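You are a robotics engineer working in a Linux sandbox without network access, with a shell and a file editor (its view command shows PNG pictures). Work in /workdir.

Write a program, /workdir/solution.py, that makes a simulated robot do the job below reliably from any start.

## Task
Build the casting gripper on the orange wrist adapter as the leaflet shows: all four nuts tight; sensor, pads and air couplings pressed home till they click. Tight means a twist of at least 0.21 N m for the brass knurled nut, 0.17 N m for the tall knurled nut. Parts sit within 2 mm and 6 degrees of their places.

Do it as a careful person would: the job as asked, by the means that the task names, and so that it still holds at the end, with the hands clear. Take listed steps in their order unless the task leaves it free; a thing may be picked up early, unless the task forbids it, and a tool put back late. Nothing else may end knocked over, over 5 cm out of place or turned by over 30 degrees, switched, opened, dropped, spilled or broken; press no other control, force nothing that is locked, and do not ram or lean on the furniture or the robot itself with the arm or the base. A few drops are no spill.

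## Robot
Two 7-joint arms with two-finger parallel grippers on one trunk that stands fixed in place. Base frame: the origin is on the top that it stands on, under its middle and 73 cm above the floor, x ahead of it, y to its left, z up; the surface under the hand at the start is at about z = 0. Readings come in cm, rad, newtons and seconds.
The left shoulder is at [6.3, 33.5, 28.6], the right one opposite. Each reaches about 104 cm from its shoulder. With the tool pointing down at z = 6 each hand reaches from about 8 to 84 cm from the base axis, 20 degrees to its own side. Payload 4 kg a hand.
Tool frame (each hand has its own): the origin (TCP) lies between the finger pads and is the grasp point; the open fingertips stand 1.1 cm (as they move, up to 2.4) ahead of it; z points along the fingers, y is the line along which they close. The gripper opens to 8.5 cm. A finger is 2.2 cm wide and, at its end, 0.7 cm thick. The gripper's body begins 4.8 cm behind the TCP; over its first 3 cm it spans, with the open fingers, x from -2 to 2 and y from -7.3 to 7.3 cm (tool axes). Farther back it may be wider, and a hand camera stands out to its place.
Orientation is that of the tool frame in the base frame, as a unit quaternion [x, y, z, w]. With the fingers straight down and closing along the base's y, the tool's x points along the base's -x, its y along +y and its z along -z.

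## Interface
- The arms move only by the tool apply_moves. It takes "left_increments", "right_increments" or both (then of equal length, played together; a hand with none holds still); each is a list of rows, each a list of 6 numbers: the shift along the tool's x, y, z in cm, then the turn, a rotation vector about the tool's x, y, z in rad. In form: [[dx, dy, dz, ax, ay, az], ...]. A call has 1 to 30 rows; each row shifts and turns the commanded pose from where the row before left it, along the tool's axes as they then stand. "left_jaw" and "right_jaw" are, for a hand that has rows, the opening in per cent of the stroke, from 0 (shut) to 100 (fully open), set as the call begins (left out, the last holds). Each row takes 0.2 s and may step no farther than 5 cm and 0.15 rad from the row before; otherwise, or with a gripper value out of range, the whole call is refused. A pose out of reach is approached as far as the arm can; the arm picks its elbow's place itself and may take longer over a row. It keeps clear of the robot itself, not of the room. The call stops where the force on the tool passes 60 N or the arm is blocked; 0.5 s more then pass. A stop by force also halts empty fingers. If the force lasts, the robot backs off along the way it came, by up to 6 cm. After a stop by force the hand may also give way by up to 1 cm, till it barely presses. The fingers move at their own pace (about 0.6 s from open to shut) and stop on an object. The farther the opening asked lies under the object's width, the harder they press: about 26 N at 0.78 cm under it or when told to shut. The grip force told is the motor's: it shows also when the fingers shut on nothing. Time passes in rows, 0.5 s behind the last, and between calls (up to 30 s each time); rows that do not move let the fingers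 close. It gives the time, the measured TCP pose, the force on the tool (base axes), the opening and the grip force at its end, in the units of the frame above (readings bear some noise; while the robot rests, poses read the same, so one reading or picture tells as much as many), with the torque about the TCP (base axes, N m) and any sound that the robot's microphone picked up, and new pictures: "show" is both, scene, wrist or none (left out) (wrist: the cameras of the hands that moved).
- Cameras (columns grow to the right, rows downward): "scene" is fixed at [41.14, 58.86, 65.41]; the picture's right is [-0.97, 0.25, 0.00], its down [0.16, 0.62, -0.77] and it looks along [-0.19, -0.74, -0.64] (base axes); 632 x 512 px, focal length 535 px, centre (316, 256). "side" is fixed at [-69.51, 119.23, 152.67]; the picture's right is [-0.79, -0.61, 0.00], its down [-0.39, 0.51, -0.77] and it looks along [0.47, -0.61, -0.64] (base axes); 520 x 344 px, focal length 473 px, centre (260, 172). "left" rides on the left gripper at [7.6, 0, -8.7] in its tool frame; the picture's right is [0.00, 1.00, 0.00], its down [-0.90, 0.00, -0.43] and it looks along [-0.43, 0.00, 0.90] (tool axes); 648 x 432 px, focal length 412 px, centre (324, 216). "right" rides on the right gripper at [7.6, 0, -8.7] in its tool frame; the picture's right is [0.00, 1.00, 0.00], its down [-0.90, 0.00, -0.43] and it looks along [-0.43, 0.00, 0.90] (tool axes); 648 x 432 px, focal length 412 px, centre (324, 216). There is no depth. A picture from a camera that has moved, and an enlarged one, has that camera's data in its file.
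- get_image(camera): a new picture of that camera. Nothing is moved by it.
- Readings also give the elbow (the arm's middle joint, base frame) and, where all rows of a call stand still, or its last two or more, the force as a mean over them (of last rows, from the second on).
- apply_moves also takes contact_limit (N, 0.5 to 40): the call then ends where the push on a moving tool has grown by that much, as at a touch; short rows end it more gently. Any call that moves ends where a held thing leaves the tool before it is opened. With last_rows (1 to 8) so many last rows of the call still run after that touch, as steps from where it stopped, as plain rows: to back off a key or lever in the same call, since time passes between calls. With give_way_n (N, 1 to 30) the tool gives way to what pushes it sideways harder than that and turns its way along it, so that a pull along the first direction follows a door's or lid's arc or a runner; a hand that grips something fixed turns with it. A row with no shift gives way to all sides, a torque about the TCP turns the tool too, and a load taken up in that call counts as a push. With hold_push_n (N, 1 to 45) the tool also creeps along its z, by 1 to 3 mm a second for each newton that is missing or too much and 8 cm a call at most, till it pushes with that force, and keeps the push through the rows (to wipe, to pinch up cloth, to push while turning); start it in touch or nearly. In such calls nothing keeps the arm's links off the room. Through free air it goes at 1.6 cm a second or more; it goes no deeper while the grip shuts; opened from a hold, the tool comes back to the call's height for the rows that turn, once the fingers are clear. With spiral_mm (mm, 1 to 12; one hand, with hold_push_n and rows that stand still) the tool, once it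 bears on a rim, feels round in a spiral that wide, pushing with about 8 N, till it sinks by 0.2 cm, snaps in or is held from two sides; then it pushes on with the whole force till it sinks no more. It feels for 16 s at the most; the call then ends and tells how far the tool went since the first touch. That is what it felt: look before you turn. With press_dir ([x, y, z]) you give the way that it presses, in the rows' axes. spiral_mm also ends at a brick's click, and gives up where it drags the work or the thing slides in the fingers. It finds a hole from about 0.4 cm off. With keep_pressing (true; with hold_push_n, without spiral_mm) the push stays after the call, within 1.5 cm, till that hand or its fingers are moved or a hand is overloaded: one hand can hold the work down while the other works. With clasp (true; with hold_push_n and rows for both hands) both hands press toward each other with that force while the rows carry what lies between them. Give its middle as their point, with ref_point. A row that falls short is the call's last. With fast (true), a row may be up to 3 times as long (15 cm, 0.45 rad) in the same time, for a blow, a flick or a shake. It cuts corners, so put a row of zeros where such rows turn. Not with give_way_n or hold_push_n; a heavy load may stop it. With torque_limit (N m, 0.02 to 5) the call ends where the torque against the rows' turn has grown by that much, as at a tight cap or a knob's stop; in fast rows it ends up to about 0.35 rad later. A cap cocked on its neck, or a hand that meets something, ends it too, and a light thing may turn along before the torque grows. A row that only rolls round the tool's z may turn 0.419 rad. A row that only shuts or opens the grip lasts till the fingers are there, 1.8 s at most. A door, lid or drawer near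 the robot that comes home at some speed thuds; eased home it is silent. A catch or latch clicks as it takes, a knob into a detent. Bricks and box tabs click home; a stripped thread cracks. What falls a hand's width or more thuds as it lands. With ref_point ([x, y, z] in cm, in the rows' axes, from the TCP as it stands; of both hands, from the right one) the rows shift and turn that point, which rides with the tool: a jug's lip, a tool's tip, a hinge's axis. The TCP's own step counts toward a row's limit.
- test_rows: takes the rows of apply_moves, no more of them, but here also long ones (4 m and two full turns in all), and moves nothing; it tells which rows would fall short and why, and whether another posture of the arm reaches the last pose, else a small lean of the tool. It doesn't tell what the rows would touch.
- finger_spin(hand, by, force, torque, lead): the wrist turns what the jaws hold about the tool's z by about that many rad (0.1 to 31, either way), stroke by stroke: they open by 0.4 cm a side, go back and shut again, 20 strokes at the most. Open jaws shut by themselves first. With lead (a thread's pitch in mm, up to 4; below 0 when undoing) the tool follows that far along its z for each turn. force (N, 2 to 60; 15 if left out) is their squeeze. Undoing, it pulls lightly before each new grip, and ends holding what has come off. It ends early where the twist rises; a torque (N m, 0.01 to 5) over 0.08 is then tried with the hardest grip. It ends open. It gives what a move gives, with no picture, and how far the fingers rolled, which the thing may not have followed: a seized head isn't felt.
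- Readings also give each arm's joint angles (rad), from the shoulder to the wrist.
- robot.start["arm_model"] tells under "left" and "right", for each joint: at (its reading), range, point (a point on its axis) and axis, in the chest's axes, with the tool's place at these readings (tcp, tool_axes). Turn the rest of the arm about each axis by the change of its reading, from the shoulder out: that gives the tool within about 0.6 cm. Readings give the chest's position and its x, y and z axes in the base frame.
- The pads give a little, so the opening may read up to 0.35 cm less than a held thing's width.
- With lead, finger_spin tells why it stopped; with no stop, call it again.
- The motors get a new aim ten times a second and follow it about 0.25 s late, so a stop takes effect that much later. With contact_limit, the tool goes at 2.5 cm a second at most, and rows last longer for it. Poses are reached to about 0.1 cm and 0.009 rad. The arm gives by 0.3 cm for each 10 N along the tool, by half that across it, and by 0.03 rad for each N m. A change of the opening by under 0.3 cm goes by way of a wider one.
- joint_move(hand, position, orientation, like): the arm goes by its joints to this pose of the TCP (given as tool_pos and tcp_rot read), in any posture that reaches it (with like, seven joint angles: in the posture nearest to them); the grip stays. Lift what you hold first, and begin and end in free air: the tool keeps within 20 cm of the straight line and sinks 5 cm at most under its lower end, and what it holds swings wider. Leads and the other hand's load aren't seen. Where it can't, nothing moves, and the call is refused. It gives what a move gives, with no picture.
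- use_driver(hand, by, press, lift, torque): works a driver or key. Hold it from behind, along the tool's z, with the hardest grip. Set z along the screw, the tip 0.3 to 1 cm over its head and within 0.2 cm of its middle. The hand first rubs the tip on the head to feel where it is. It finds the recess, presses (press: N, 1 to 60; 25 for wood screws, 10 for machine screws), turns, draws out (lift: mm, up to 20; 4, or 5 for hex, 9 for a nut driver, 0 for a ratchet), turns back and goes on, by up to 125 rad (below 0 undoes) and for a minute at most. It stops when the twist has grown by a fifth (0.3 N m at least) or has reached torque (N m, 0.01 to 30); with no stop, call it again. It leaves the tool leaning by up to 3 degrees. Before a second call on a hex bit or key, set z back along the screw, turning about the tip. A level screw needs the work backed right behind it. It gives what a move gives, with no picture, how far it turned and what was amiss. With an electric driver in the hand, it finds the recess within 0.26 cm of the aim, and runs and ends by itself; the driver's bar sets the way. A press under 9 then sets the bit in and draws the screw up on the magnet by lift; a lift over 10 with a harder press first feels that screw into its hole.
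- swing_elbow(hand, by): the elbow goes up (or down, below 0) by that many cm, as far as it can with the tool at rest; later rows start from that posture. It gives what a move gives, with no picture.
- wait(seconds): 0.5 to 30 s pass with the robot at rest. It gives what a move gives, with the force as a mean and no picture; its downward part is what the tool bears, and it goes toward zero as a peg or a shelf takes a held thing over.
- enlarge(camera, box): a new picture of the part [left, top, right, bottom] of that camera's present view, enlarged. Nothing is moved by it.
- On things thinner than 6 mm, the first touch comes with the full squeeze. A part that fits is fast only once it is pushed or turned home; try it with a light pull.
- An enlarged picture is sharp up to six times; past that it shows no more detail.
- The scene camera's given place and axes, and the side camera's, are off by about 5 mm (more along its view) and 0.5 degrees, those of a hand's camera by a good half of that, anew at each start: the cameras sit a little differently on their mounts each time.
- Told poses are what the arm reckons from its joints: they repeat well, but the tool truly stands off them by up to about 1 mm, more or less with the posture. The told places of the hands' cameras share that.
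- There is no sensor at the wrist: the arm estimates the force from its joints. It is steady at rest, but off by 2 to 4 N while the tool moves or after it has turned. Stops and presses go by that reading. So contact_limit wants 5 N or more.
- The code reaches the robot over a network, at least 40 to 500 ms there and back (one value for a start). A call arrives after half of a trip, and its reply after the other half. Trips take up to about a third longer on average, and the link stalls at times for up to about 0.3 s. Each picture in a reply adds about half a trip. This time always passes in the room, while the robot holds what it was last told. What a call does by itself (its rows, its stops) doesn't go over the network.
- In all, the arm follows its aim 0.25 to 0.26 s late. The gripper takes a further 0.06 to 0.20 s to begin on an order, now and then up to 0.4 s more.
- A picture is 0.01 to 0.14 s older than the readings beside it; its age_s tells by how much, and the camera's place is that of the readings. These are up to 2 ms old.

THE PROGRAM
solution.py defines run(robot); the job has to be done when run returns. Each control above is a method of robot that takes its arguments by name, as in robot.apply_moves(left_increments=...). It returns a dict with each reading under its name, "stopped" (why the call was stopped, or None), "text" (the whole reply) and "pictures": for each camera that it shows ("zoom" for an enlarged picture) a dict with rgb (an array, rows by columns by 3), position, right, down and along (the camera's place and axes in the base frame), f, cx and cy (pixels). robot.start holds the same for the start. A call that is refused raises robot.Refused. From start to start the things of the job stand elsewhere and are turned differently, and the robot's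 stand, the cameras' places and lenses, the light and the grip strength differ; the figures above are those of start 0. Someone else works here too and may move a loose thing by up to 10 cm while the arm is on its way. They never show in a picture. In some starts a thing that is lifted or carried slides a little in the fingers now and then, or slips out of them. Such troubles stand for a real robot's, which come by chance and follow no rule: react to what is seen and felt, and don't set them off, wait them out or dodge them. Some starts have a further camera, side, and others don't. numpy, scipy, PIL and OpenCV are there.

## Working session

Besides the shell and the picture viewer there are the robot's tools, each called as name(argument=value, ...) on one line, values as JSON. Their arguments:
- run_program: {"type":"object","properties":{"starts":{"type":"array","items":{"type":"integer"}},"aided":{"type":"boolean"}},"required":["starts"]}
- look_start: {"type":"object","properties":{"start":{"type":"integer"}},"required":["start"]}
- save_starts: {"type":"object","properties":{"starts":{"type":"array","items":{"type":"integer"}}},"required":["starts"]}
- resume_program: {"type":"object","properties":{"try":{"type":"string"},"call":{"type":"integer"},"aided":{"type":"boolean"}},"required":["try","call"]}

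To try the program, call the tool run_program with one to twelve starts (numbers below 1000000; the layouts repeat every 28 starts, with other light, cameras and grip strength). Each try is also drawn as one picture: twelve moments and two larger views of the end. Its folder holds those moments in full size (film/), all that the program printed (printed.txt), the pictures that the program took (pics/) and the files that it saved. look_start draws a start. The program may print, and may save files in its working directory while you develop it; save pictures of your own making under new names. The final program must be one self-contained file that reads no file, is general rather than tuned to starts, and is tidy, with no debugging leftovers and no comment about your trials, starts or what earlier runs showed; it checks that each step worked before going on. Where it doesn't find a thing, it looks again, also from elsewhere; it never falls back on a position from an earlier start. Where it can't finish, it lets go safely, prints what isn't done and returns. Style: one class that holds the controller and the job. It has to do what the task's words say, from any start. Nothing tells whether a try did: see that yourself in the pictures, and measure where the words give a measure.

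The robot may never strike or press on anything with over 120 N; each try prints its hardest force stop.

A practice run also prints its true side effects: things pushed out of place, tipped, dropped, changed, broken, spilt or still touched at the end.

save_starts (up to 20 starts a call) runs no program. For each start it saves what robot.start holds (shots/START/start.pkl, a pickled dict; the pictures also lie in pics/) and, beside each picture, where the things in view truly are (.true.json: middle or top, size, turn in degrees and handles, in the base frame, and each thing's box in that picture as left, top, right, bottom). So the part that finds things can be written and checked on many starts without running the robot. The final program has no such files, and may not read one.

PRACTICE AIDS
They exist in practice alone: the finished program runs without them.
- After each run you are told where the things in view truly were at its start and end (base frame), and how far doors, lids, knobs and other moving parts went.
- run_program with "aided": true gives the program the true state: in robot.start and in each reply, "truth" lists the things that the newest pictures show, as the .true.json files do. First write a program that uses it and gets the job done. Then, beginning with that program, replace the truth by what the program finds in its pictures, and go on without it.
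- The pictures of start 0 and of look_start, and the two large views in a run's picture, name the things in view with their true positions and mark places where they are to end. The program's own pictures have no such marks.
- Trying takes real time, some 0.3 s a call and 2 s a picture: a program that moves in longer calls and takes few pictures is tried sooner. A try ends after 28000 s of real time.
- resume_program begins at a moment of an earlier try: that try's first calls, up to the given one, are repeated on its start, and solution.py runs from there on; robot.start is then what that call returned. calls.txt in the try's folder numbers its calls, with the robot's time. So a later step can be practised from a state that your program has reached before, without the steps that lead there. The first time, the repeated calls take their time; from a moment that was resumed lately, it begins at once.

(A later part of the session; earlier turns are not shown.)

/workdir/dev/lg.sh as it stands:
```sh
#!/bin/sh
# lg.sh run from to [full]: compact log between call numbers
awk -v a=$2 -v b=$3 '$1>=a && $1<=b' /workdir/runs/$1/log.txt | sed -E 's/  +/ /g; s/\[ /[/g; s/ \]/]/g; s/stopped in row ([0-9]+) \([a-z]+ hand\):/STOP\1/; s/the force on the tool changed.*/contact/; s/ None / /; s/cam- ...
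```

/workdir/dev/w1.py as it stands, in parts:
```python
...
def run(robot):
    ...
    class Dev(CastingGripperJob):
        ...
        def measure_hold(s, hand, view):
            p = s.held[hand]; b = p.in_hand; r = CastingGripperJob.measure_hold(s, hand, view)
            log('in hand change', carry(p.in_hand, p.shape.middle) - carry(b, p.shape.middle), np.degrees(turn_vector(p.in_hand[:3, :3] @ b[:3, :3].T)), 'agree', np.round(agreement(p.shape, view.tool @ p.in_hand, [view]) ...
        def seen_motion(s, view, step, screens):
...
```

View /workdir/runs/013_start11/film.png

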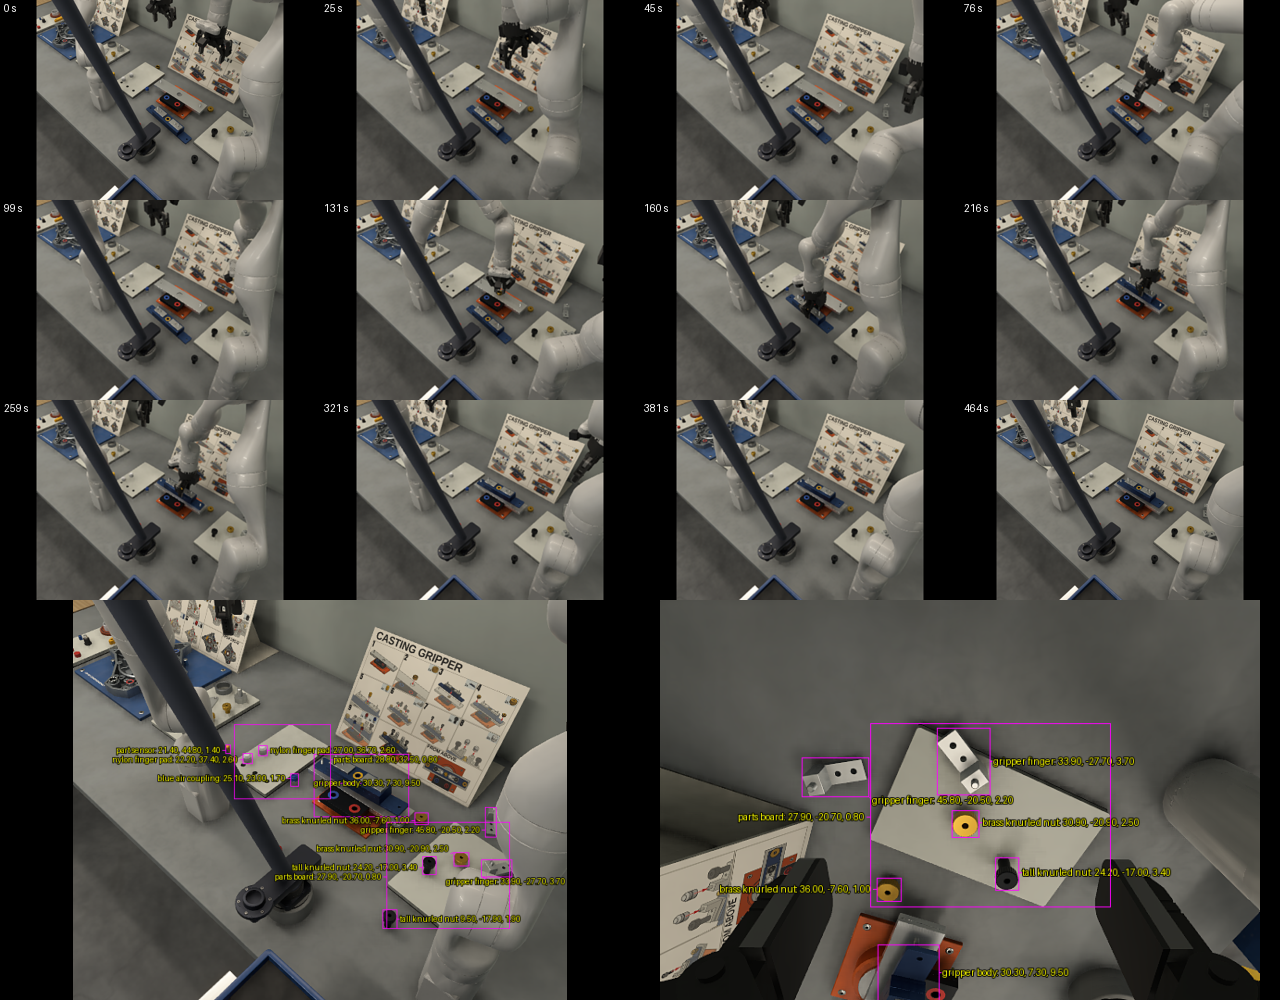

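```bash
cd /workdir; dev/lg.sh 013_start12 333 342 full | cut -c1-250; for s in 26 21 12; do echo == $s; grep -E "seen-seat|in hand change|feel_for_seat |HEARD|spin|! " runs/013_start$s/log.txt | sed -E 's/  +/ /g; s/in hand change/ih/; s/ yaw.*//; s/the twist at the wrist rose to the torque asked for/tw/' | awk '$1<420' | cut -c1-130 | head -42; done; python3 dev/rl.py 013_start26 a 48 51 47 50
```

```text
 333 915.0 play r 10 8.50 at [21.85 -72.65 34.9] err [-0.07 -0.07 0.03] [-3 6 1] F [3 0 2] Tz 0.02 w 8.51 q [-0.9 0.4 0.6 1.2 -0.3 1.7 3.] 
 334 915.0 look r v097 
 334 915.0 > take_stock [7]
 336 923.0 play l 33 8.50 at [31.1 -33.67 13.94] err [-0.07 -0.29 0.81] [3 -23 5] F [6 -2 2] Tz -0.06 w 8.65 q [1. 0.8 -0.4 1.3 0.8 0.6 2.4] 
 337 923.8 play l 1 8.50 at [31.21 -33.61 13.93] err [0.04 -0.23 0.8] [-7 -13 -2] F [4 -2 9] Tz 0.06 w 8.65 q [1. 0.8 -0.4 1.3 0.8 0.6 2.4] 
 338 924.8 play l 1 8.50 at [30.8 -33.53 13.29] err [0. 0. 0.] [0 0 0] F [2 -4 -8] Tz 0.03 w 8.6 q [1. 0.9 -0.4 1.3 0.8 0.6 2.4] STOP1 the force on the tool passed its limit at 60 N (the readings are from after
 338 924.8 > make_way left [..]
 339 929.6 play l 21 at [34.94 24.33 31.08] err [0.29 0.2 -0.5] [-10 1 4] F [0 -3 0] Tz -0.04 w 8.51 q [0.3 -0. 0. 1.8 -0. 1.3 1.2] 
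 340 932.4 play r 11 8.50 at [29.31 -35.15 19.] err [-0.29 -0.09 -0.08] [-5 4 7] F [4 -1 -2] Tz 0.14 w 8.51 q [-0. -0.1 -0.1 2.5 0.2 0.6 2.4] 
 341 932.4 look r v098 
== 26
 73 138.7 ih [ 0.02 -0. -0. ] [ 0.55 -0.13 0.16] agree [16.1 29.9] est-true [0.15 0.08 0.05] tilt 0.6 true 0
 85 168.7 ih [ 0.02 -0.02 0. ] [ 0.14 0.23 -0.05] agree [4.1 7.4] est-true [ 0.1 0.12 -0.01] tilt 0.3 true 0
 100 196.6 ih [-0.02 0.01 0.01] [-0.13 -0.28 0.02] agree [16.3 26.6] est-true [ 0.07 -0.05 0.03] tilt 0.1 true 0
 107 204.8 seen-seat [ 0.01 -0.01 0.05] [0.05,0.00] shown 0.49 est-true [ 0.1 -0.02 0.07] tilt 0.0 true 0
 115 218.8 ih [-0.01 0. 0. ] [ 0.5 -0.66 -0.08] agree [34.7 51.9] est-true [0.14 0. 0.02] tilt 0.7 true 0
 121 227.8 seen-seat [ 0.04 0.01 -0.07] [0.09,0.00] shown 0.53 est-true [ 0.13 -0.1 -0.07] tilt 0.1 true 0
 129 244.7 ih [0.03 0.01 0.02] [ 0.53 1.92 -0. ] agree [ 9. 13.] est-true [ 0.14 0. -0.04] tilt 2.1 true 1
 145 386.9 spin tw 11.188 7 [ 1.07 0.84 -0.09 1.31 0.06 1. -0.4 ] [30.86 18.73 8.89] w 4.01
 147 388.4 seen-seat [ 0. 0.02 -0. ] [0.02,0.00] shown 0.50 est-true [ 0.1 0. -0.02] tilt 0.0 true 0
 155 407.5 ih [-0.11 0.01 0.11] [ 0.62 1.37 -0.01] agree [ 9.8 13.1] est-true [ 0.11 -0.07 -0.1 ] tilt 1.5 true 2
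 178 525.3 spin tw 0.192 2 [ 0.87 0.48 0.03 2.05 -0.03 0.61 -0.26] [30.89 -4.82 9.25] w 3.91
 180 526.9 seen-seat [0. 0.01 0. ] [0.01,0.00] shown 0.56 est-true [ 0.08 -0.01 -0.02] tilt 0.1 true 0
 189 546.1 ih [-0.12 -0.03 0.12] [ 0.04 -0.48 -0. ] agree [4.6 9.2] est-true [ 0.1 -0.17 -0.18] tilt 0.7 true 0
 199 561.5 HEARD snap
 201 563.0 seen-seat [0. 0.01 0.22] [0.23,0.00] shown 0.33 est-true [-0.01 0.1 0.22] tilt 0.1 true 0
 209 579.4 ih [-0. -0.02 0.02] [ 0.3 0.52 -0.01] agree [11.6 21.9] est-true [0.08 0.03 0.08] tilt 0.9 true 1
 215 588.1 seen-seat [ 0. -0. 0.27] [0.27,0.01] shown 0.37 est-true [-0.01 0.1 0.29] tilt 0.3 true 0
 215 588.1 ! advance the finger is not in its place
 227 619.7 ih [-0.05 -0.02 -0.02] [-0.08 -0.37 -0.32] agree [ 9.2 19. ] est-true [ 0.07 -0.05 0.02] tilt 0.4 true 0
 233 625.9 > feel_for_seat left
 235 644.2 < feel_for_seat False cpu 0
 238 646.1 ih [-0.18 0.01 0.05] [ 0.23 -3.31 0.25] agree [ 4.9 20.2] est-true [0.12 0.71 0.1 ] tilt 3.5 true 31
 244 652.4 > feel_for_seat left
 246 670.7 < feel_for_seat False cpu 0
 249 672.6 ih [-0.04 0.01 -0.01] [ 0.27 -0.09 0.11] agree [ 4. 20.5] est-true [ 0.09 0.68 -0.11] tilt 0.4 true 32
 255 678.7 > feel_for_seat left
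 257 697.2 < feel_for_seat False cpu 0
 260 699.2 ih [0.01 0.01 0. ] [0.48 0.09 0.03] agree [ 4.6 20.3] est-true [ 0.04 0.64 -0.18] tilt 0.2 true 31
 266 705.4 > feel_for_seat left
 267 713.6 < feel_for_seat True cpu 0
 268 714.8 > feel_for_seat left
 269 723.8 < feel_for_seat True cpu 0
 273 727.7 ih [ 0.25 -0.02 0.38] [-0.38 -5.85 -0.3 ] agree [ 6.8 21.6] est-true [ 0.02 -0.19 1.15] tilt 6.1 true 19
 273 727.7 ! insert the finger does not go into its seat
 273 727.7 ! advance the finger does not go into its seat
 275 730.6 ih [-0.01 -0.01 -0.01] [-0.24 -0.34 -0.08] agree [ 7. 21.6] est-true [-0.23 -0.18 1.13] tilt 0.6 true 13
 283 739.8 ! take the finger is no longer where it was
 283 739.8 ! advance the finger is no longer where it was
== 21
 72 132.2 ih [-0.02 0.03 0.01] [-0.26 -0.37 0. ] agree [13.7 27.8] est-true [ 0.1 -0.01 -0.04] tilt 0.4 true 0
 78 138.2 > feel_for_seat left
 79 152.7 < feel_for_seat True cpu 0
 83 156.5 seen-seat [ 0.01 -0.01 0.05] [0.06,0.00] shown 0.36 est-true [ 0.08 -0.01 0.07] tilt 0.0 true 0
 92 178.2 ih [ 0.02 0.01 -0.03] [ 0.18 -1.04 -0.18] agree [40.4 70.6] est-true [ 0.08 -0.03 0.06] tilt 1.1 true 0
 99 187.9 seen-seat [ 0.01 0.01 -0.04] [0.05,0.00] shown 0.40 est-true [-0.01 -0.08 -0.04] tilt 0.2 true 0
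 107 205.4 ih [-0.12 0.03 0.15] [ 0.4 0.12 -0.24] agree [ 8.7 11.7] est-true [-0.11 -0.06 -0.16] tilt 0.3 true 0
 120 235.0 ih [-0.04 0.03 0.04] [ 0.93 1.96 -0.01] agree [ 8. 12.5] est-true [ 0.03 0.01 -0.08] tilt 2.2 true 1
 128 309.4 spin None 15.882 6 [ 1.31 0.66 0.87 1.98 -0.69 0.85 -3.04] [35.84 -6.26 9.05] w 4.17
 129 372.5 spin None 12.113 5 [ 1.29 0.65 0.85 1.97 -0.69 0.84 -3.05] [36.03 -5.95 9.3 ] w 6.33
 130 425.5 spin tw 8.988 5 [ 1.06 0.55 0.49 1.97 -0.41 0.72 -1.98] [35.86 -6.19 9.29] w 4.23
 132 426.8 seen-seat [-0. -0.03 0.12] [0.13,0.00] shown 0.55 est-true [ 0.04 -0.04 0.1 ] tilt 0.1 true 0
 141 447.6 ih [-0.04 0.03 -0.03] [ 0.22 -0.02 0.38] agree [ 7.5 11.2] est-true [ 0.06 -0.15 -0.02] tilt 0.7 true 2
 155 476.0 ih [-0.08 0.03 0.22] [ 0.41 5.56 -0.02] agree [ 8.7 12.7] est-true [ 0.01 -0.14 -0.1 ] tilt 5.5 true 4
 166 578.2 spin None 17.104 6 [ 0.96 0.63 1.22 2.33 -0.9 0.79 -3.04] [ 35.86 -29.84 8.82] w 3.92
 167 651.1 spin tw 7.645 5 [ 0.53 0.4 0.55 2.3 -0.41 0.53 -1.22] [ 35.84 -29.82 9.08] w 8.51
 169 652.5 seen-seat [-0.01 -0.03 0.16] [0.16,0.00] shown 0.63 est-true [ 0.08 -0.03 0.14] tilt 0.1 true 0
 177 668.9 ih [-0.03 0.02 0. ] [-0.12 0.06 -0. ] agree [3.7 7.6] est-true [ 0.06 -0.05 0.04] tilt 0.5 true 0
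 189 684.4 HEARD snap
 191 685.8 seen-seat [-0. -0.01 0.05] [0.06,0.00] shown 0.46 est-true [ 0.06 -0.01 0.05] tilt 0.0 true 0
 199 703.7 ih [-0.03 0.04 -0. ] [-0.01 -1.05 -0.16] agree [10.5 22.1] est-true [0.1 0.04 0.03] tilt 0.9 true 0
 202 707.5 > feel_for_seat right
 204 727.5 < feel_for_seat False cpu 0
 207 729.9 ih [-0.05 0.01 -0.05] [ 0.37 -0.41 0.14] agree [10.5 21.8] est-true [ 0.09 -0.1 -0.04] tilt 0.5 true 1
 210 733.8 > feel_for_seat right
 212 753.7 < feel_for_seat False cpu 0
 215 756.1 ih [ 0.02 0.02 -0.12] [ 0.07 -1.46 -0.64] agree [11.6 22.1] est-true [ 0.09 -0.04 -0.09] tilt 1.5 true 2
 218 760.3 > feel_for_seat right
 219 769.5 < feel_for_seat True cpu 0
 223 773.0 seen-seat [-0.01 0.03 0.49] [0.49,0.00] shown 0.34 est-true [0.06 0.22 0.49] tilt 0.2 true 0
 223 773.0 ! advance the finger is not in its place
 231 787.4 ih [-0.01 0.04 -0.02] [ 0.18 -0.43 -0.08] agree [11. 21.1] est-true [ 0. -0.05 0.03] tilt 0.5 true 0
 237 792.9 > feel_for_seat right
 239 811.3 < feel_for_seat False cpu 0
 242 813.1 ih [ 0.08 -0. 0.7 ] [ 0.17 -0.39 -0.29] agree [ 6.1 22.4] est-true [ 0.03 0.06 -3.17] tilt 0.5 true 1
 244 814.1 ih [-0. -0. -0.] [ 0.09 0.04 -0.13] agree [ 6. 22.4] est-true [ 0.04 0.19 -3.17] tilt 0.2 true 1
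 247 818.6 > feel_for_seat right
 249 837.2 < feel_for_seat False cpu 0
 252 839.1 ih [ 0. 0. -0.] [ 0.04 -0.01 0.03] agree [ 5.7 22.4] est-true [ 0.09 0.16 -3.19] tilt 0.2 true 1
 255 843.4 > feel_for_seat right
 257 862.0 < feel_for_seat False cpu 0
 260 864.0 ih [ 0.15 -0.01 0.19] [-0.12 1.78 0.09] agree [ 5.3 23.2] est-true [ 0.04 0.33 -3.09] tilt 2.0 true 2
== 12
 82 155.2 ih [-0.31 0.01 0.06] [ 0.13 -2.95 0.05] agree [ 8.2 16.8] est-true [ 0.1 0.16 -0.11] tilt 3.0 true 0
 95 185.0 ih [-0.12 -0.04 -0.01] [-0.11 -0.07 -0. ] agree [16.4 27.9] est-true [ 0.03 -0.05 -0.07] tilt 0.6 true 1
 104 193.6 seen-seat [ 0.02 -0. -0.01] [0.02,0.00] shown 0.35 est-true [0.01 0. 0.01] tilt 0.0 true 0
 112 211.4 ih [ 0.39 -0.01 1.44] [-0.2 14.4 -0.44] agree [17.5 51.3] est-true [ 0.1 0. -0.28] tilt 14.4 true 12
 124 233.1 ih [-0.02 -0.05 0. ] [ 0.21 -0.4 0.02] agree [44. 62.4] est-true [-0.07 -0.05 0.04] tilt 0.5 true 0
 130 239.8 > feel_for_seat right
 131 246.1 < feel_for_seat True cpu 0
 135 249.6 seen-seat [-0.01 -0.09 -0.06] [0.11,0.00] shown 0.55 est-true [ 0.08 -0.08 -0.06] tilt 0.1 true 0
 143 264.6 ih [-0.04 -0.02 -0.01] [-0.4 1.34 0. ] agree [ 7.5 12.7] est-true [ 0.06 -0.01 0. ] tilt 1.4 true 1
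 163 370.2 spin tw 0.192 2 [ 0.69 0.44 0.23 2.16 -0.18 0.56 0.23] [ 35.74 -16.17 9.21] w 3.92
 165 371.7 seen-seat [-0. 0.02 -0.02] [0.03,0.00] shown 0.57 est-true [ 0.09 0.03 -0.04] tilt 0.0 true 0
 173 389.6 ih [-0.28 -0.03 0.2 ] [-0.21 1.72 0.03] agree [ 6.5 10.4] est-true [ 0.01 -0.19 -0.15] tilt 1.8 true 0
 183 478.9 spin None 16.232 6 [ 0.65 0.74 1.32 2.3 -0.98 0.91 -2.95] [ 35.87 -39.89 8.64] w 3.87
 184 540.5 spin None 7.261 7 [ 0.29 0.45 0.68 2.3 -0.57 0.54 -1.28] [ 35.9 -39.74 8.59] w 3.87
 185 636.9 spin tw 7.034 7 [ 0.31 0.46 0.72 2.3 -0.59 0.56 -1.36] [ 35.87 -39.81 8.79] w 8.51
 187 638.2 seen-seat [-0.01 -0.02 0.15] [0.16,0.00] shown 0.54 est-true [ 0.09 -0.02 0.13] tilt 0.0 true 0
 195 656.6 ih [-0.02 -0.03 -0.12] [-0.05 3.49 0. ] agree [3.7 7. ] est-true [ 0.07 -0.22 -0.23] tilt 3.5 true 3
 198 660.4 > feel_for_seat right
 199 664.6 < feel_for_seat True cpu 0
 205 673.1 HEARD snap
 207 674.4 seen-seat [ 0. -0.01 0.06] [0.06,0.00] shown 0.40 est-true [ 0.09 -0. 0.06] tilt 0.1 true 0
 217 699.3 ih [-0.09 -0.04 -0.01] [0.16 0.24 0.32] agree [12.7 28.9] est-true [0.02 0.07 0.04] tilt 0.4 true 0
 226 709.4 seen-seat [ 0.03 0.03 -0.01] [0.05,0.01] shown 0.34 est-true [ 0.11 0.03 -0. ] tilt 0.2 true 0
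 255 768.9 ih [ 0.02 -0.04 -0. ] [ 0.03 -0.38 -0.39] agree [16.8 32.8] est-true [ 0.17 -0.06 0.04] tilt 0.3 true 0
 268 795.8 ih [-0.04 -0.04 -0.01] [ 0.06 -0.4 0.28] agree [10.9 20.7] est-true [ 0.04 -0.02 0.07] tilt 0.2 true 0
 272 801.6 > feel_for_seat right
 273 808.3 < feel_for_seat True cpu 0
 277 812.0 seen-seat [0. 0. 0.32] [0.32,0.00] shown 0.34 est-true [0.11 0.21 0.32] tilt 0.1 true 0
 277 812.0 ! advance the finger is not in its place
```

View /workdir/pics/a.png

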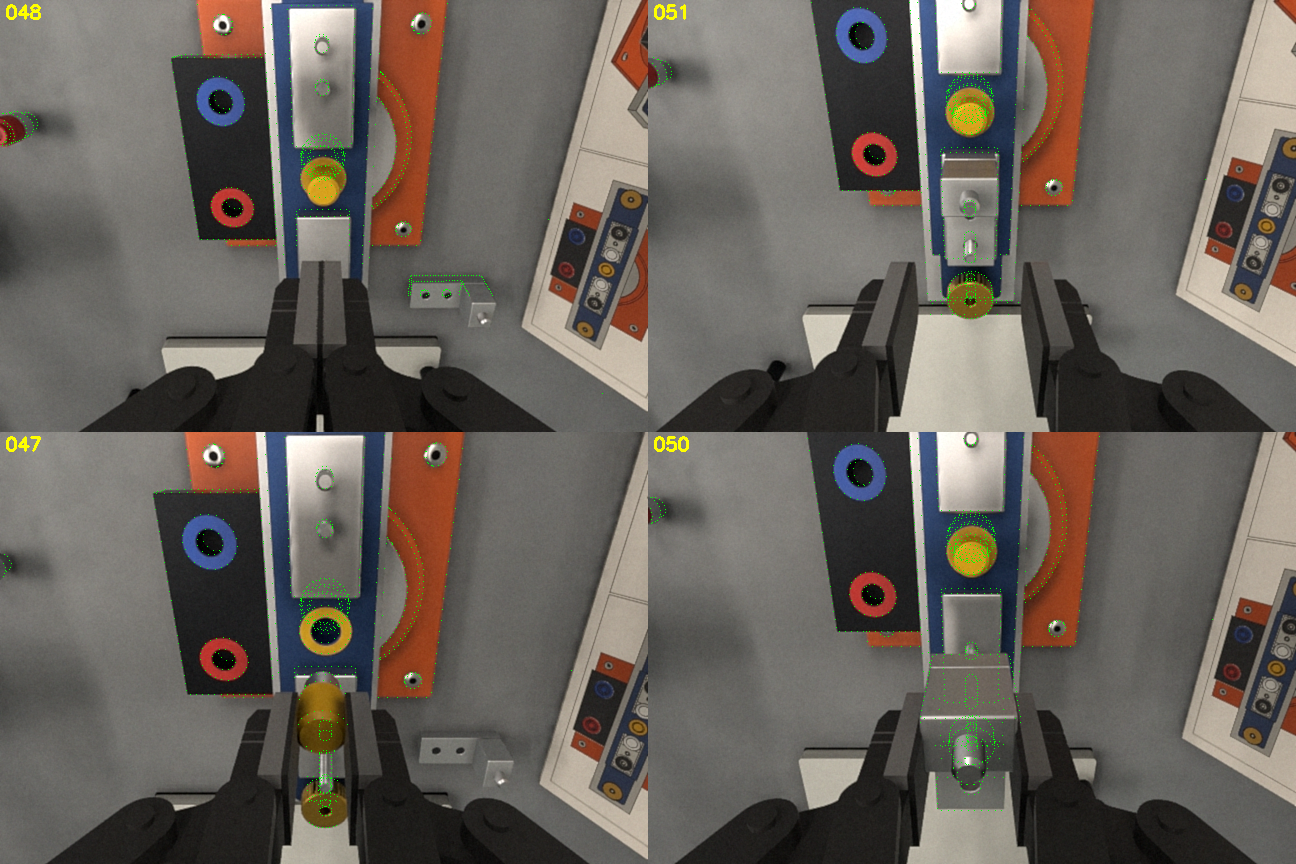

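```bash
cd /workdir; dev/lg.sh 013_start21 120 130 full | cut -c1-220; dev/lg.sh 013_start21 158 167 full | cut -c1-220;  dev/lg.sh 013_start12 176 185 full | cut -c1-220; dev/lg.sh 013_start12 105 124 | cut -c1-220
```

```text
 120 235.0 look r v038 
 120 235.0 in hand change [-0.04 0.03 0.04] [0.93 1.96 -0.01] agree [8. 12.5] est-true [0.03 0.01 -0.08] tilt 2.2 true 1 yaw -120.0 true -89.0
 120 235.0 seat motion [-0.03 -0.02 0.02] [-0. 1. -1.]
 120 235.0 > enter right . [35.81 -6.22 5.9]/[0. -119.9]
 121 236.2 play r 2 at [35.8 -6.12 11.27] err [0.11 0.07 -0.24] [-5 1 -3] F [-1 -2 0] Tz -0.25 w 2.8 q [0.3 0.6 -0.6 1.9 0.5 0.8 1.1] 
 122 237.0 play r 1 at [35.8 -6.19 10.71] err [0.11 -0. -0.2] [-5 1 -3] F [-1 -1 -2] Tz -0.18 w 2.8 q [0.4 0.6 -0.6 1.9 0.5 0.8 1.1] 
 123 237.8 play r 1 at [35.66 -6.19 10.91] err [0.08 -0.01 -0.2] [-10 1 -5] F [0 -2 -1] Tz -0.14 w 2.8 q [0.3 0.6 -0.6 1.9 0.5 0.8 1.1] 
 123 237.8 off [-0.03 -0.02 1.77]
 124 240.0 play r 8 {cl'6'} at [35.69 -6.15 9.69] err [0.11 0.03 0.] [0 -1 2] F [1 0 0] Tz 0.03 w 2.8 q [0.4 0.6 -0.6 2. 0.5 0.7 1.1] STOP8 contact
 124 240.0 off [0.01 0.05 0.55]
 124 240.0 < enter True 
 124 240.0 < insert [35.81 -6.22 5.9]/[0. -119.9] 
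 124 240.0 > screw_home right step2:brass nut [35.81 -6.22 5.9]/[0. -119.9]
 125 241.0 play r 1 3.44 at [35.68 -6.15 9.69] err [0.1 0.03 0.] [0 -1 2] F [1 0 0] Tz 0.01 w 3.44 q [0.4 0.6 -0.6 2. 0.5 0.7 1.1] 
 126 241.8 play r 1 at [35.9 -6.1 9.3] err [0.09 0.07 0.05] [-6 2 2] F [0 2 0] Tz -0.12 w 3.44 q [0.3 0.6 -0.6 1.9 0.5 0.7 1.2] 
 126 241.8 > roll_room right [35.81 -6.17 9.25]/[180. 135.2] 3.44
 126 241.8 < roll_room [-5,21] 
 127 247.1 play r 24 2.19 {tl'0.35'} at [35.83 -6.19 9.23] err [0. 0. 0.] [0 0 0] F [0 -2 1] Tz 0.21 w 2.8 q [0.7 0.5 -0. 2. 0. 0.7 -0.4] STOP12 the torque grew by the amount asked; cp is now the measured one
 128 309.4 spin 15.882 6 [1.31 0.66 0.87 1.98 -0.69 0.85 -3.04] [35.84 -6.26 9.05] w 4.17
 129 372.5 spin 12.113 5 [1.29 0.65 0.85 1.97 -0.69 0.84 -3.05] [36.03 -5.95 9.3] w 6.33
 130 425.5 spin the twist at the wrist rose to the torque asked for 8.988 5 [1.06 0.55 0.49 1.97 -0.41 0.72 -1.98] [35.86 -6.19 9.29] w 4.23
 158 480.3 play r 8 {cl'6'} at [35.83 -29.55 9.83] err [-0.01 -0.02 -0.] [4 -1 1] F [1 -2 1] Tz -0.16 w 2.8 q [0.1 0.4 -0.1 2.3 0.3 0.6 1.1] STOP8 contact
 158 480.3 off [-0.01 -0.01 0.59]
 158 480.3 < enter True 
 158 480.3 < insert [35.88 -29.84 5.85]/[0.2 -29.9] 
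 158 480.3 > screw_home right step3:brass nut [35.88 -29.84 5.85]/[0.2 -29.9]
 159 481.5 play r 1 3.44 at [35.83 -29.55 9.82] err [-0.01 -0.02 -0.01] [4 -1 1] F [1 -2 1] Tz -0.19 w 3.39 q [0.1 0.4 -0.1 2.3 0.3 0.6 1.1] 
 160 482.2 play r 1 at [35.84 -29.78 9.17] err [-0.03 0.07 -0.02] [1 -1 2] F [1 0 0] Tz -0.11 w 3.39 q [-0.1 0.4 -0.2 2.3 0.2 0.5 1.3] 
 160 482.2 > roll_room right [35.87 -29.85 9.19]/[180. 90.] 3.44
 160 482.2 < roll_room [-4,22] 
 161 488.5 play r 25 2.19 {tl'0.35'} at [35.83 -29.8 9.09] err [-0.04 0.05 -0.] [-2 -1 -1] F [3 0 -2] Tz -0.23 w 2.77 q [1. 0.7 1.3 2.3 -0.9 0.8 -2.8] 
 162 495.3 play r 29 3.44 at [35.87 -29.79 9.24] err [-0. 0.06 0.05] [6 -2 -1] F [1 0 0] Tz -0.07 w 3.47 q [-0.3 0.4 -0.5 2.3 0.4 0.5 2.] 
 163 502.2 play r 29 2.19 {tl'0.35'} at [35.88 -29.84 9.12] err [0.01 0.01 0.03] [2 1 4] F [0 -1 0] Tz -0.18 w 2.72 q [1. 0.7 1.3 2.3 -0.9 0.8 -2.8] 
 164 509.1 play r 29 3.44 at [35.81 -29.81 9.2] err [-0.06 0.04 0.01] [-3 -1 7] F [0 1 -1] Tz -0.17 w 3.44 q [-0.3 0.4 -0.5 2.3 0.4 0.5 2.] 
 165 514.1 play r 29 2.19 {tl'0.35'} at [35.81 -29.86 9.11] err [0. 0. 0.] [0 0 0] F [-1 -2 3] Tz 0.28 w 2.6 q [0.2 0.4 0.1 2.3 -0.1 0.5 0.5] STOP12 the torque grew by the amount asked; cp is now the measured o
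 166 578.2 spin 17.104 6 [0.96 0.63 1.22 2.33 -0.9 0.79 -3.04] [35.86 -29.84 8.82] w 3.92
 167 651.1 spin the twist at the wrist rose to the torque asked for 7.645 5 [0.53 0.4 0.55 2.3 -0.41 0.53 -1.22] [35.84 -29.82 9.08] w 8.51
 176 392.3 play r 1 at [36.1 -39.16 11.04] err [0.18 -0.08 -0.06] [3 3 2] F [1 0 -2] Tz 0.04 w 2.6 q [0.1 0.4 0.2 2.2 0.1 0.6 1.3] 
 177 393.0 play r 1 at [36.15 -39.05 11.13] err [0.23 -0.04 -0.02] [4 5 3] F [2 0 -2] Tz -0.02 w 2.6 q [0.1 0.4 0.2 2.2 0.1 0.6 1.3] 
 178 393.8 play r 1 at [36.01 -39.02 11.08] err [0.14 0.02 -0.02] [4 0 6] F [1 0 -2] Tz 0.01 w 2.6 q [0.1 0.4 0.2 2.2 0.1 0.6 1.3] 
 178 393.8 off [-0.07 0.07 1.76]
 179 396.1 play r 8 {cl'6'} at [36.06 -39.19 9.82] err [0.19 -0.15 0.] [4 -1 4] F [1 0 1] Tz 0.03 w 2.6 q [0.1 0.4 0.2 2.3 0.1 0.5 1.3] STOP8 contact
 179 396.1 off [-0.02 -0.1 0.5]
 179 396.1 < enter True 
 179 396.1 < insert [35.87 -39.85 5.88]/[0.2 135.1] 
 179 396.1 > screw_home right step3:brass nut [35.87 -39.85 5.88]/[0.2 135.1]
 180 397.3 play r 1 3.44 at [36.1 -39.06 9.82] err [0.23 -0.02 0.] [5 -2 6] F [1 0 0] Tz 0.01 w 3.41 q [0.1 0.4 0.2 2.3 0.1 0.5 1.3] 
 181 398.2 play r 2 at [36.07 -39.99 9.19] err [0.22 -0.04 -0.04] [-2 -1 10] F [-2 -2 1] Tz -0.08 w 3.41 q [-0.2 0.4 0.1 2.3 -0. 0.5 1.6] 
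 181 398.2 > roll_room right [35.85 -39.95 9.23]/[180. 74.9] 3.44
 181 398.2 < roll_room [-3,23] 
 182 405.4 play r 26 2.19 {tl'0.35'} at [35.91 -39.87 9.06] err [0. 0. 0.] [0 0 0] F [9 0 -5] Tz 0.32 w 2.55 q [0.7 0.9 1.5 2.3 -1.1 1.1 -2.3] STOP25 the torque grew by the amount asked; cp is now the measured 
 183 478.9 spin 16.232 6 [0.65 0.74 1.32 2.3 -0.98 0.91 -2.95] [35.87 -39.89 8.64] w 3.87
 184 540.5 spin 7.261 7 [0.29 0.45 0.68 2.3 -0.57 0.54 -1.28] [35.9 -39.74 8.59] w 3.87
 185 636.9 spin the twist at the wrist rose to the torque asked for 7.034 7 [0.31 0.46 0.72 2.3 -0.59 0.56 -1.36] [35.87 -39.81 8.79] w 8.51
 106 196.4 look r v040 
 106 196.4 moved [0.20,0.00] body@[22.85 -28.11 3.05] T0 s43.8 est-true [0.05 -0.11 -0.15] tilt 0.1 true 0 yaw 0.2 true -90.0
 108 201.3 play r 2 {cl'9'} at [22.81 -21.42 3.31] F [2 0 1] w 5.76 
 110 206.5 play r 9 {cl'20'} at [22.81 -21.37 10.82] F [-1 0 -6] w 4.4 
 110 206.5 > put_down right [42.92 -67.99 0.01]/[0. -60.]
 112 211.4 look r v041 
 112 211.4 in hand change [0.39 -0.01 1.44] [-0.2 14.4 -0.44] agree [17.5 51.3] est-true [0.1 0. -0.28] tilt 14.4 true 12 yaw -59.6 true -150.0
 113 212.8 off [0.05 0.07 0.8]
 114 215.6 play r 10 {cl'5'} at [49.21 -64.4 3.17] F [0 0 -3] w 4.4 STOP10 contact
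 114 215.6 off [0.09 0.12 0.03]
 116 218.1 > advance step1:body
 116 218.1 < plan_for plan(right body@[42.92 -67.99 3.21] T0 s43.8 c2 g0.67 tool [42.92 -67.99 3.38]/[180. 30.] open 5.8 place None) 
 118 219.8 look r v042 
 118 219.8 moved [0.15,0.01] body@[43.03 -67.89 3.2] T0 s57.4 est-true [0.13 0.01 0.] tilt 0.0 true 0 yaw -60.8 true -151.0
 120 224.4 play r 2 {cl'9'} at [43.11 -67.76 3.38] F [0 2 1] w 5.87 
 122 229.4 play r 9 {cl'20'} at [43.14 -67.76 10.92] F [1 2 -7] w 4.4 
 124 233.1 look r v043 
 124 233.1 in hand change [-0.02 -0.05 0.] [0.21 -0.4 0.02] agree [44. 62.4] est-true [-0.07 -0.05 0.04] tilt 0.5 true 0 yaw 0.0 true -90.0
```

```bash
cd /workdir; dev/lg.sh 013_start21 199 223 full | grep -v "enter\|look" | sed -E "s/\{'hold_push_n.*\}/SPIRAL/; s/ q \[[^]]*\]//" | cut -c1-170; dev/lg.sh 013_start21 72 80 full | grep -v "enter\|look" | sed -E "s/\{'hold_push_n.*\}/SPIRAL/; s/ q \[[^]]*\]//" | cut -c1-170;  dev/lg.sh 013_start12 124 132 full | grep -v "enter\|look" | sed -E "s/\{'hold_push_n.*\}/SPIRAL/; s/ q \[[^]]*\]//" | cut -c1-170; dev/lg.sh 013_start12 268 274 full | grep -v "enter\|look" | sed -E "s/\{'hold_push_n.*\}/SPIRAL/; s/ q \[[^]]*\]//" | cut -c1-170
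```

```text
 199 703.7 in hand change [-0.03 0.04 -0.] [-0.01 -1.05 -0.16] agree [10.5 22.1] est-true [0.1 0.04 0.03] tilt 0.9 true 0 yaw -90.0 true -90.0
 199 703.7 seat motion [0.03 -0.05 -0.] [2. 1. 2.]
 200 705.0 play r 2 at [35.87 -21.35 16.21] err [-0. 0.07 0.03] [1 -6 -4] F [-1 0 -2] Tz -0.09 w 2.41 
 201 705.8 play r 1 at [35.81 -21.41 15.58] err [-0.06 0.01 0.] [0 -5 -4] F [-1 0 -1] Tz -0.14 w 2.41 
 201 705.8 off [-0.04 0.01 2.6]
 202 707.5 play r 15 {cl'6'} at [35.84 -21.33 14.99] err [-0.03 0.09 0.01] [1 -6 -4] F [2 -1 -3] Tz 0.05 w 2.41 STOP6 contact
 202 707.5 off [-0. 0.09 2.02]
 202 707.5 > feel_for_seat right
 203 726.1 play r 3 SPIRAL at [35.83 -21.55 12.84] err [-0.04 -0.13 -2.14] [4 -7 5] F [-2 -1 9] Tz -0.01 w 2.41 q [-0.4 0.5 -0.9 2.2 0.5 0.7 0.
 204 727.5 play r 4 at [35.8 -21.53 15.5] err [-0.07 -0.11 -2.48] [4 -6 -15] F [0 -1 -1] Tz 0.06 w 2.41 
 204 727.5 < feel_for_seat False 
 205 729.1 play r 5 at [35.73 -21.5 19.73] err [-0.07 0.03 0.03] [3 0 3] F [-1 -2 0] Tz -0.04 w 2.41 
 206 729.9 play r 1 at [35.77 -21.38 19.69] err [-0.07 -0.02 0.01] [0 -3 -2] F [0 -2 -1] Tz 0.01 w 2.41 
 207 729.9 in hand change [-0.05 0.01 -0.05] [0.37 -0.41 0.14] agree [10.5 21.8] est-true [0.09 -0.1 -0.04] tilt 0.5 true 1 yaw -90.3 true -91.0
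 207 729.9 seat motion [0.01 -0.05 -0.01] [2. 0. 2.]
 208 731.1 play r 2 at [35.79 -21.33 16.07] err [-0.04 0.04 -0.05] [2 3 -1] F [0 -1 -1] Tz -0.04 w 2.41 
 209 731.9 play r 1 at [35.81 -21.35 15.53] err [-0.02 0.02 0.01] [2 3 -1] F [0 -1 0] Tz 0.11 w 2.41 
 209 731.9 off [-0.03 0.03 2.61]
 210 733.8 play r 15 {cl'6'} at [35.85 -21.36 14.86] err [0.02 0.01 0.01] [-2 2 -1] F [-1 1 -2] Tz 0.02 w 2.41 STOP6 contact
 210 733.8 off [0.01 0. 1.93]
 210 733.8 > feel_for_seat right
 211 752.3 play r 3 SPIRAL at [35.85 -21.62 12.73] err [0.02 -0.25 -2.12] [27 0 -4] F [-4 -1 10] Tz -0.07 w 2.41 q [-0.4 0.5 -0.9 2.2 0.5 0.7 
 212 753.7 play r 4 at [35.97 -21.79 15.5] err [0.14 -0.42 -2.35] [26 -4 -4] F [0 1 -2] Tz -0.15 w 2.41 
 212 753.7 < feel_for_seat False 
 213 755.3 play r 5 at [35.96 -21.8 19.69] err [-0.01 -0.01 0.] [1 1 -3] F [0 0 -2] Tz -0.12 w 2.41 
 214 756.1 play r 1 at [35.8 -21.27 19.61] err [-0.02 0.04 -0.03] [1 -5 -2] F [-1 -2 -1] Tz 0.04 w 2.41 
 215 756.1 in hand change [0.02 0.02 -0.12] [0.07 -1.46 -0.64] agree [11.6 22.1] est-true [0.09 -0.04 -0.09] tilt 1.5 true 2 yaw -89.5 true -89.0
 215 756.1 seat motion [0.03 -0.05 -0.01] [2. 0. 2.]
 216 757.5 play r 2 at [35.78 -21.32 16.01] err [-0.07 0.1 -0.03] [-4 -5 7] F [-2 1 -1] Tz -0.11 w 2.41 
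 217 758.3 play r 1 at [35.84 -21.36 15.47] err [-0.01 0.06 0.03] [-2 -3 7] F [-1 1 0] Tz -0.06 w 2.41 
 217 758.3 off [-0.01 0.05 2.63]
 218 760.3 play r 15 {cl'6'} at [35.87 -21.33 14.55] err [0.02 0.09 0.] [-2 -3 4] F [1 -1 -1] Tz 0.03 w 2.41 STOP7 contact
 218 760.3 off [0.03 0.08 1.71]
 218 760.3 > feel_for_seat right
 219 769.5 play r 3 SPIRAL at [35.8 -21.67 12.64] err [0. 0. 0.] [0 0 0] F [2 1 -1] Tz 0.03 w 2.41 STOP3 it 
 219 769.5 < feel_for_seat True 
 219 769.5 off [-0.06 -0.15 -0.15]
 220 770.6 play r 1 {cl'6'} at [35.8 -21.67 12.64] err [0. 0. 0.02] [0 -3 3] F [0 -1 1] Tz -0.01 w 2.41 STOP1 contact
 220 770.6 off [-0.05 -0.15 -0.15]
 220 770.6 < insert [35.9 -19.75 9.39]/[0.1 -89.8] cpu 1
 221 771.6 play r 1 3.20 at [35.79 -21.67 12.64] err [-0.01 0. 0.02] [0 0 3] F [0 -1 0] Tz -0.02 w 3.19 
 222 773.0 play r 4 at [35.74 -22.3 20.15] err [-0.02 -0.01 0.03] [0 -3 3] F [0 -1 0] Tz -0.09 w 3.19 
 223 773.0 seat motion [0.02 -0.03 0.01] [2. 0. 3.]
 223 773.0 seen-seat [-0.01 0.03 0.49] [0.49,0.00] shown 0.34 est-true [0.06 0.22 0.49] tilt 0.2 true 0 yaw -89.8 true -90.0
 223 773.0 ! advance the finger is not in its place
 223 773.0 > recover
 223 773.0 > advance step5:finger
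 223 773.0 > plan_for step5:finger
 223 773.0 < plan_for plan(right finger@[37.35 -44.6 3.7] T0 s26.7 c10 g0.67 tool [37.4 -43.3 5.07]/[180. 87.8] open 3.8 place None) 
 223 773.0 > take plan(right finger@[37.35 -44.6 3.7] T0 s26.7 c10 g0.67 tool [37.4 -43.3 5.07]/[180. 87.8] open 3.8 place None)
 72 132.2 in hand change [-0.02 0.03 0.01] [-0.26 -0.37 0.] agree [13.7 27.8] est-true [0.1 -0.01 -0.04] tilt 0.4 true 0 yaw -119.8 true -116.0
 72 132.2 seat motion [0.04 0.01 0.03] [-0. -1. 0.]
 73 133.4 play l 2 at [35.94 -17.95 9.31] err [-0.03 0.02 0.04] [-2 -1 2] F [2 0 -1] Tz 0.59 w 2.49 
 74 134.2 play l 1 at [35.91 -17.88 8.63] err [-0.06 0.09 -0.04] [-1 2 4] F [2 -2 1] Tz 0.57 w 2.49 
 75 134.9 play l 1 at [35.99 -18.04 8.77] err [-0.03 0.02 0.07] [-1 3 1] F [1 3 0] Tz 0.54 w 2.49 
 76 135.7 play l 1 at [36.02 -17.9 8.65] err [0.02 0.1 0.05] [-2 5 -5] F [3 2 -1] Tz 0.6 w 2.49 
 77 136.5 play l 1 at [35.97 -17.99 8.63] err [0.02 0.08 0.01] [-6 -3 -3] F [2 2 -2] Tz 0.61 w 2.49 
 77 136.5 off [0.03 -0.03 0.96]
 78 138.2 play l 7 {cl'6'} at [35.94 -18.06 8.2] err [-0.01 0.01 -0.] [-6 -3 -3] F [-1 -2 1] Tz 0.09 w 2.49 STOP6 contact
 78 138.2 off [-0. -0.1 0.53]
 78 138.2 > feel_for_seat left
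 79 152.7 play l 3 SPIRAL at [35.97 -18. 7.62] err [0. 0. 0.] [0 0 0] F [-4 -1 2] Tz -0.15 w 2.44 STOP3 it sank
 79 152.7 < feel_for_seat True 
 79 152.7 off [0. 0. -0.05]
 80 153.7 play l 2 {cl'6'} at [35.96 -18. 7.61] err [-0.01 0. 0.29] [-3 -3 0] F [-1 2 5] Tz 0.07 w 2.44 
 80 153.7 off [0. -0.01 -0.06]
 80 153.7 < insert [35.9 -17.99 4.63]/[0. -119.9] 
 124 233.1 in hand change [-0.02 -0.05 0.] [0.21 -0.4 0.02] agree [44. 62.4] est-true [-0.07 -0.05 0.04] tilt 0.5 true 0 yaw 0.0 true -90.0
 124 233.1 seat motion [-0.04 0.04 -0.02] [0. -0. 2.]
 125 234.3 play r 2 at [36.01 -27.68 11.62] err [0.1 0.14 0.] [-1 0 -2] F [3 0 -8] Tz 0.11 w 4.4 
 126 235.1 play r 1 at [36.04 -27.7 11.] err [0.13 0.12 -0.02] [3 -2 -5] F [2 0 -8] Tz 0.16 w 4.4 
 127 235.8 play r 1 at [35.91 -27.79 11.05] err [0.12 0.14 0.01] [-4 0 -1] F [2 0 -8] Tz 0.07 w 4.4 
 128 236.6 play r 1 at [35.92 -27.87 10.95] err [0.13 0.09 -0.05] [-1 1 -5] F [3 0 -8] Tz 0.1 w 4.4 
 129 237.4 play r 1 at [35.9 -27.86 11.09] err [0.12 0.04 0.02] [2 2 0] F [1 0 -8] Tz 0.07 w 4.4 
 129 237.4 off [-0.01 -0.03 2.52]
 130 239.8 play r 15 {cl'6'} at [35.91 -27.84 9.73] err [0.13 0.06 0.] [2 2 0] F [0 0 -7] Tz -0.06 w 4.4 STOP9 contact
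 130 239.8 off [-0. -0.01 1.16]
 130 239.8 > feel_for_seat right
 131 246.1 play r 3 SPIRAL at [35.86 -27.95 8.58] err [0. 0. 0.] [0 0 0] F [1 1 -6] Tz -0.06 w 4.4 STOP3 it sa
 131 246.1 < feel_for_seat True 
 131 246.1 off [-0.06 -0.12 0.01]
 132 247.2 play r 2 {cl'6'} at [35.86 -27.95 8.59] err [0. 0. 0.03] [0 0 0] F [2 0 -5] Tz 0.09 w 4.4 STOP2 contact
 132 247.2 off [-0.06 -0.12 0.02]
 132 247.2 < insert [35.85 -27.95 5.18]/[0. 0.1] 
 268 795.8 in hand change [-0.04 -0.04 -0.01] [0.06 -0.4 0.28] agree [10.9 20.7] est-true [0.04 -0.02 0.07] tilt 0.2 true 0 yaw -90.0 true -90.0
 268 795.8 seat motion [-0.03 -0.06 -0.] [1. -3. -2.]
 269 797.0 play r 2 at [35.9 -31.2 16.29] err [0.01 0.1 0.11] [-2 1 -1] F [-7 3 3] Tz -0.24 w 2.4 
 270 797.8 play r 1 at [35.91 -31.25 15.68] err [0.02 0.05 0.1] [-2 1 -1] F [-9 2 4] Tz -0.21 w 2.4 
 271 798.6 play r 1 at [35.89 -31.32 15.62] err [0.03 0.04 0.14] [5 -1 -3] F [-8 2 5] Tz -0.29 w 2.4 
 271 798.6 off [0.01 0.01 2.65]
 272 801.6 play r 16 {cl'6'} at [35.87 -31.39 13.68] err [0.01 -0.03 0.] [-1 2 0] F [-1 -2 -1] Tz -0.05 w 2.4 STOP13 contact
 272 801.6 off [-0.02 -0.08 0.7]
 272 801.6 > feel_for_seat right
 273 808.3 play r 3 SPIRAL at [35.9 -31.46 13.02] err [0. 0. 0.] [0 0 0] F [-1 0 -1] Tz -0.01 w 2.4 STOP3 it
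 273 808.3 < feel_for_seat True 
 273 808.3 off [0.01 -0.12 0.06]
 274 809.5 play r 3 {cl'6'} at [35.89 -31.46 13.02] err [-0.01 0. 0.02] [-3 3 -3] F [1 -1 1] Tz 0.04 w 2.4 STOP3 contact
 274 809.5 off [-0.01 -0.13 0.05]
 274 809.5 < insert [35.87 -29.75 9.4]/[0.2 -90.] 
```

```bash
cd /workdir; for s in 21 12; do grep -A3 -E "press_home" runs/013_start$s/log.txt >/dev/null; done; dev/lg.sh 013_start21 177 190 | cut -c1-150; dev/lg.sh 013_start12 195 206 | cut -c1-150
```

```text
 177 668.9 look r v046 
 177 668.9 in hand change [-0.03 0.02 0.] [-0.12 0.06 -0.] agree [3.7 7.6] est-true [0.06 -0.05 0.04] tilt 0.5 true 0 yaw 59.9 true 141.0
 182 673.3 off [-0.02 0.02 1.31]
 183 675.2 play r 7 {cl'6'} at [35.85 -18.01 11.46] F [2 0 2] w 1.48 
 183 675.2 off [-0.01 -0.01 0.14]
 183 675.2 > press_home right step4:sensor [35.87 -18.07 7.6]/[0.1 60.2]
 184 677.3 play r 8 {cl'22'} at [35.85 -17.9 11.08] F [-3 -1 1] w 1.48 STOP7 contact
 189 684.4 HEARD snap
 189 684.4 play r 16 {cl'28'} at [35.85 -17.98 12.77] F [-1 -1 3] w 0.0 STOP12 contact
 195 656.6 look r v052 
 195 656.6 in hand change [-0.02 -0.03 -0.12] [-0.05 3.49 0.] agree [3.7 7.] est-true [0.07 -0.22 -0.23] tilt 3.5 true 3 yaw 60.1 true -123.0
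 197 658.5 off [0.01 0.01 1.42]
 198 660.4 play r 7 {cl'6'} at [35.92 -27.88 11.9] F [0 1 1] w 1.43 STOP6 contact
 198 660.4 off [0.04 0.05 0.75]
 198 660.4 > feel_for_seat right
 199 664.6 play r 3 {'hold_push_n': '12', 'spiral_mm': '3', 'press_dir': '[0.06,-0.00,1.00]'} at [35.83 -28.11 11.37] F [1 0 2] w 1.43 STOP3 it sank a
 199 664.6 < feel_for_seat True 
 199 664.6 off [-0.04 -0.18 0.22]
 200 665.7 play r 1 {cl'6'} at [35.83 -28.11 11.37] F [0 0 0] w 1.43 STOP1 contact
 200 665.7 off [-0.04 -0.18 0.22]
 200 665.7 > press_home right step4:sensor [35.87 -28.03 7.6]/[0.2 59.9]
 201 667.3 play r 8 {cl'22'} at [35.83 -28.11 11.37] F [0 -2 0] w 1.43 STOP5 contact
 205 673.1 HEARD snap
 205 673.1 play r 16 {cl'28'} at [35.87 -28.03 13.09] F [0 0 2] w 0.0 STOP11 contact
```

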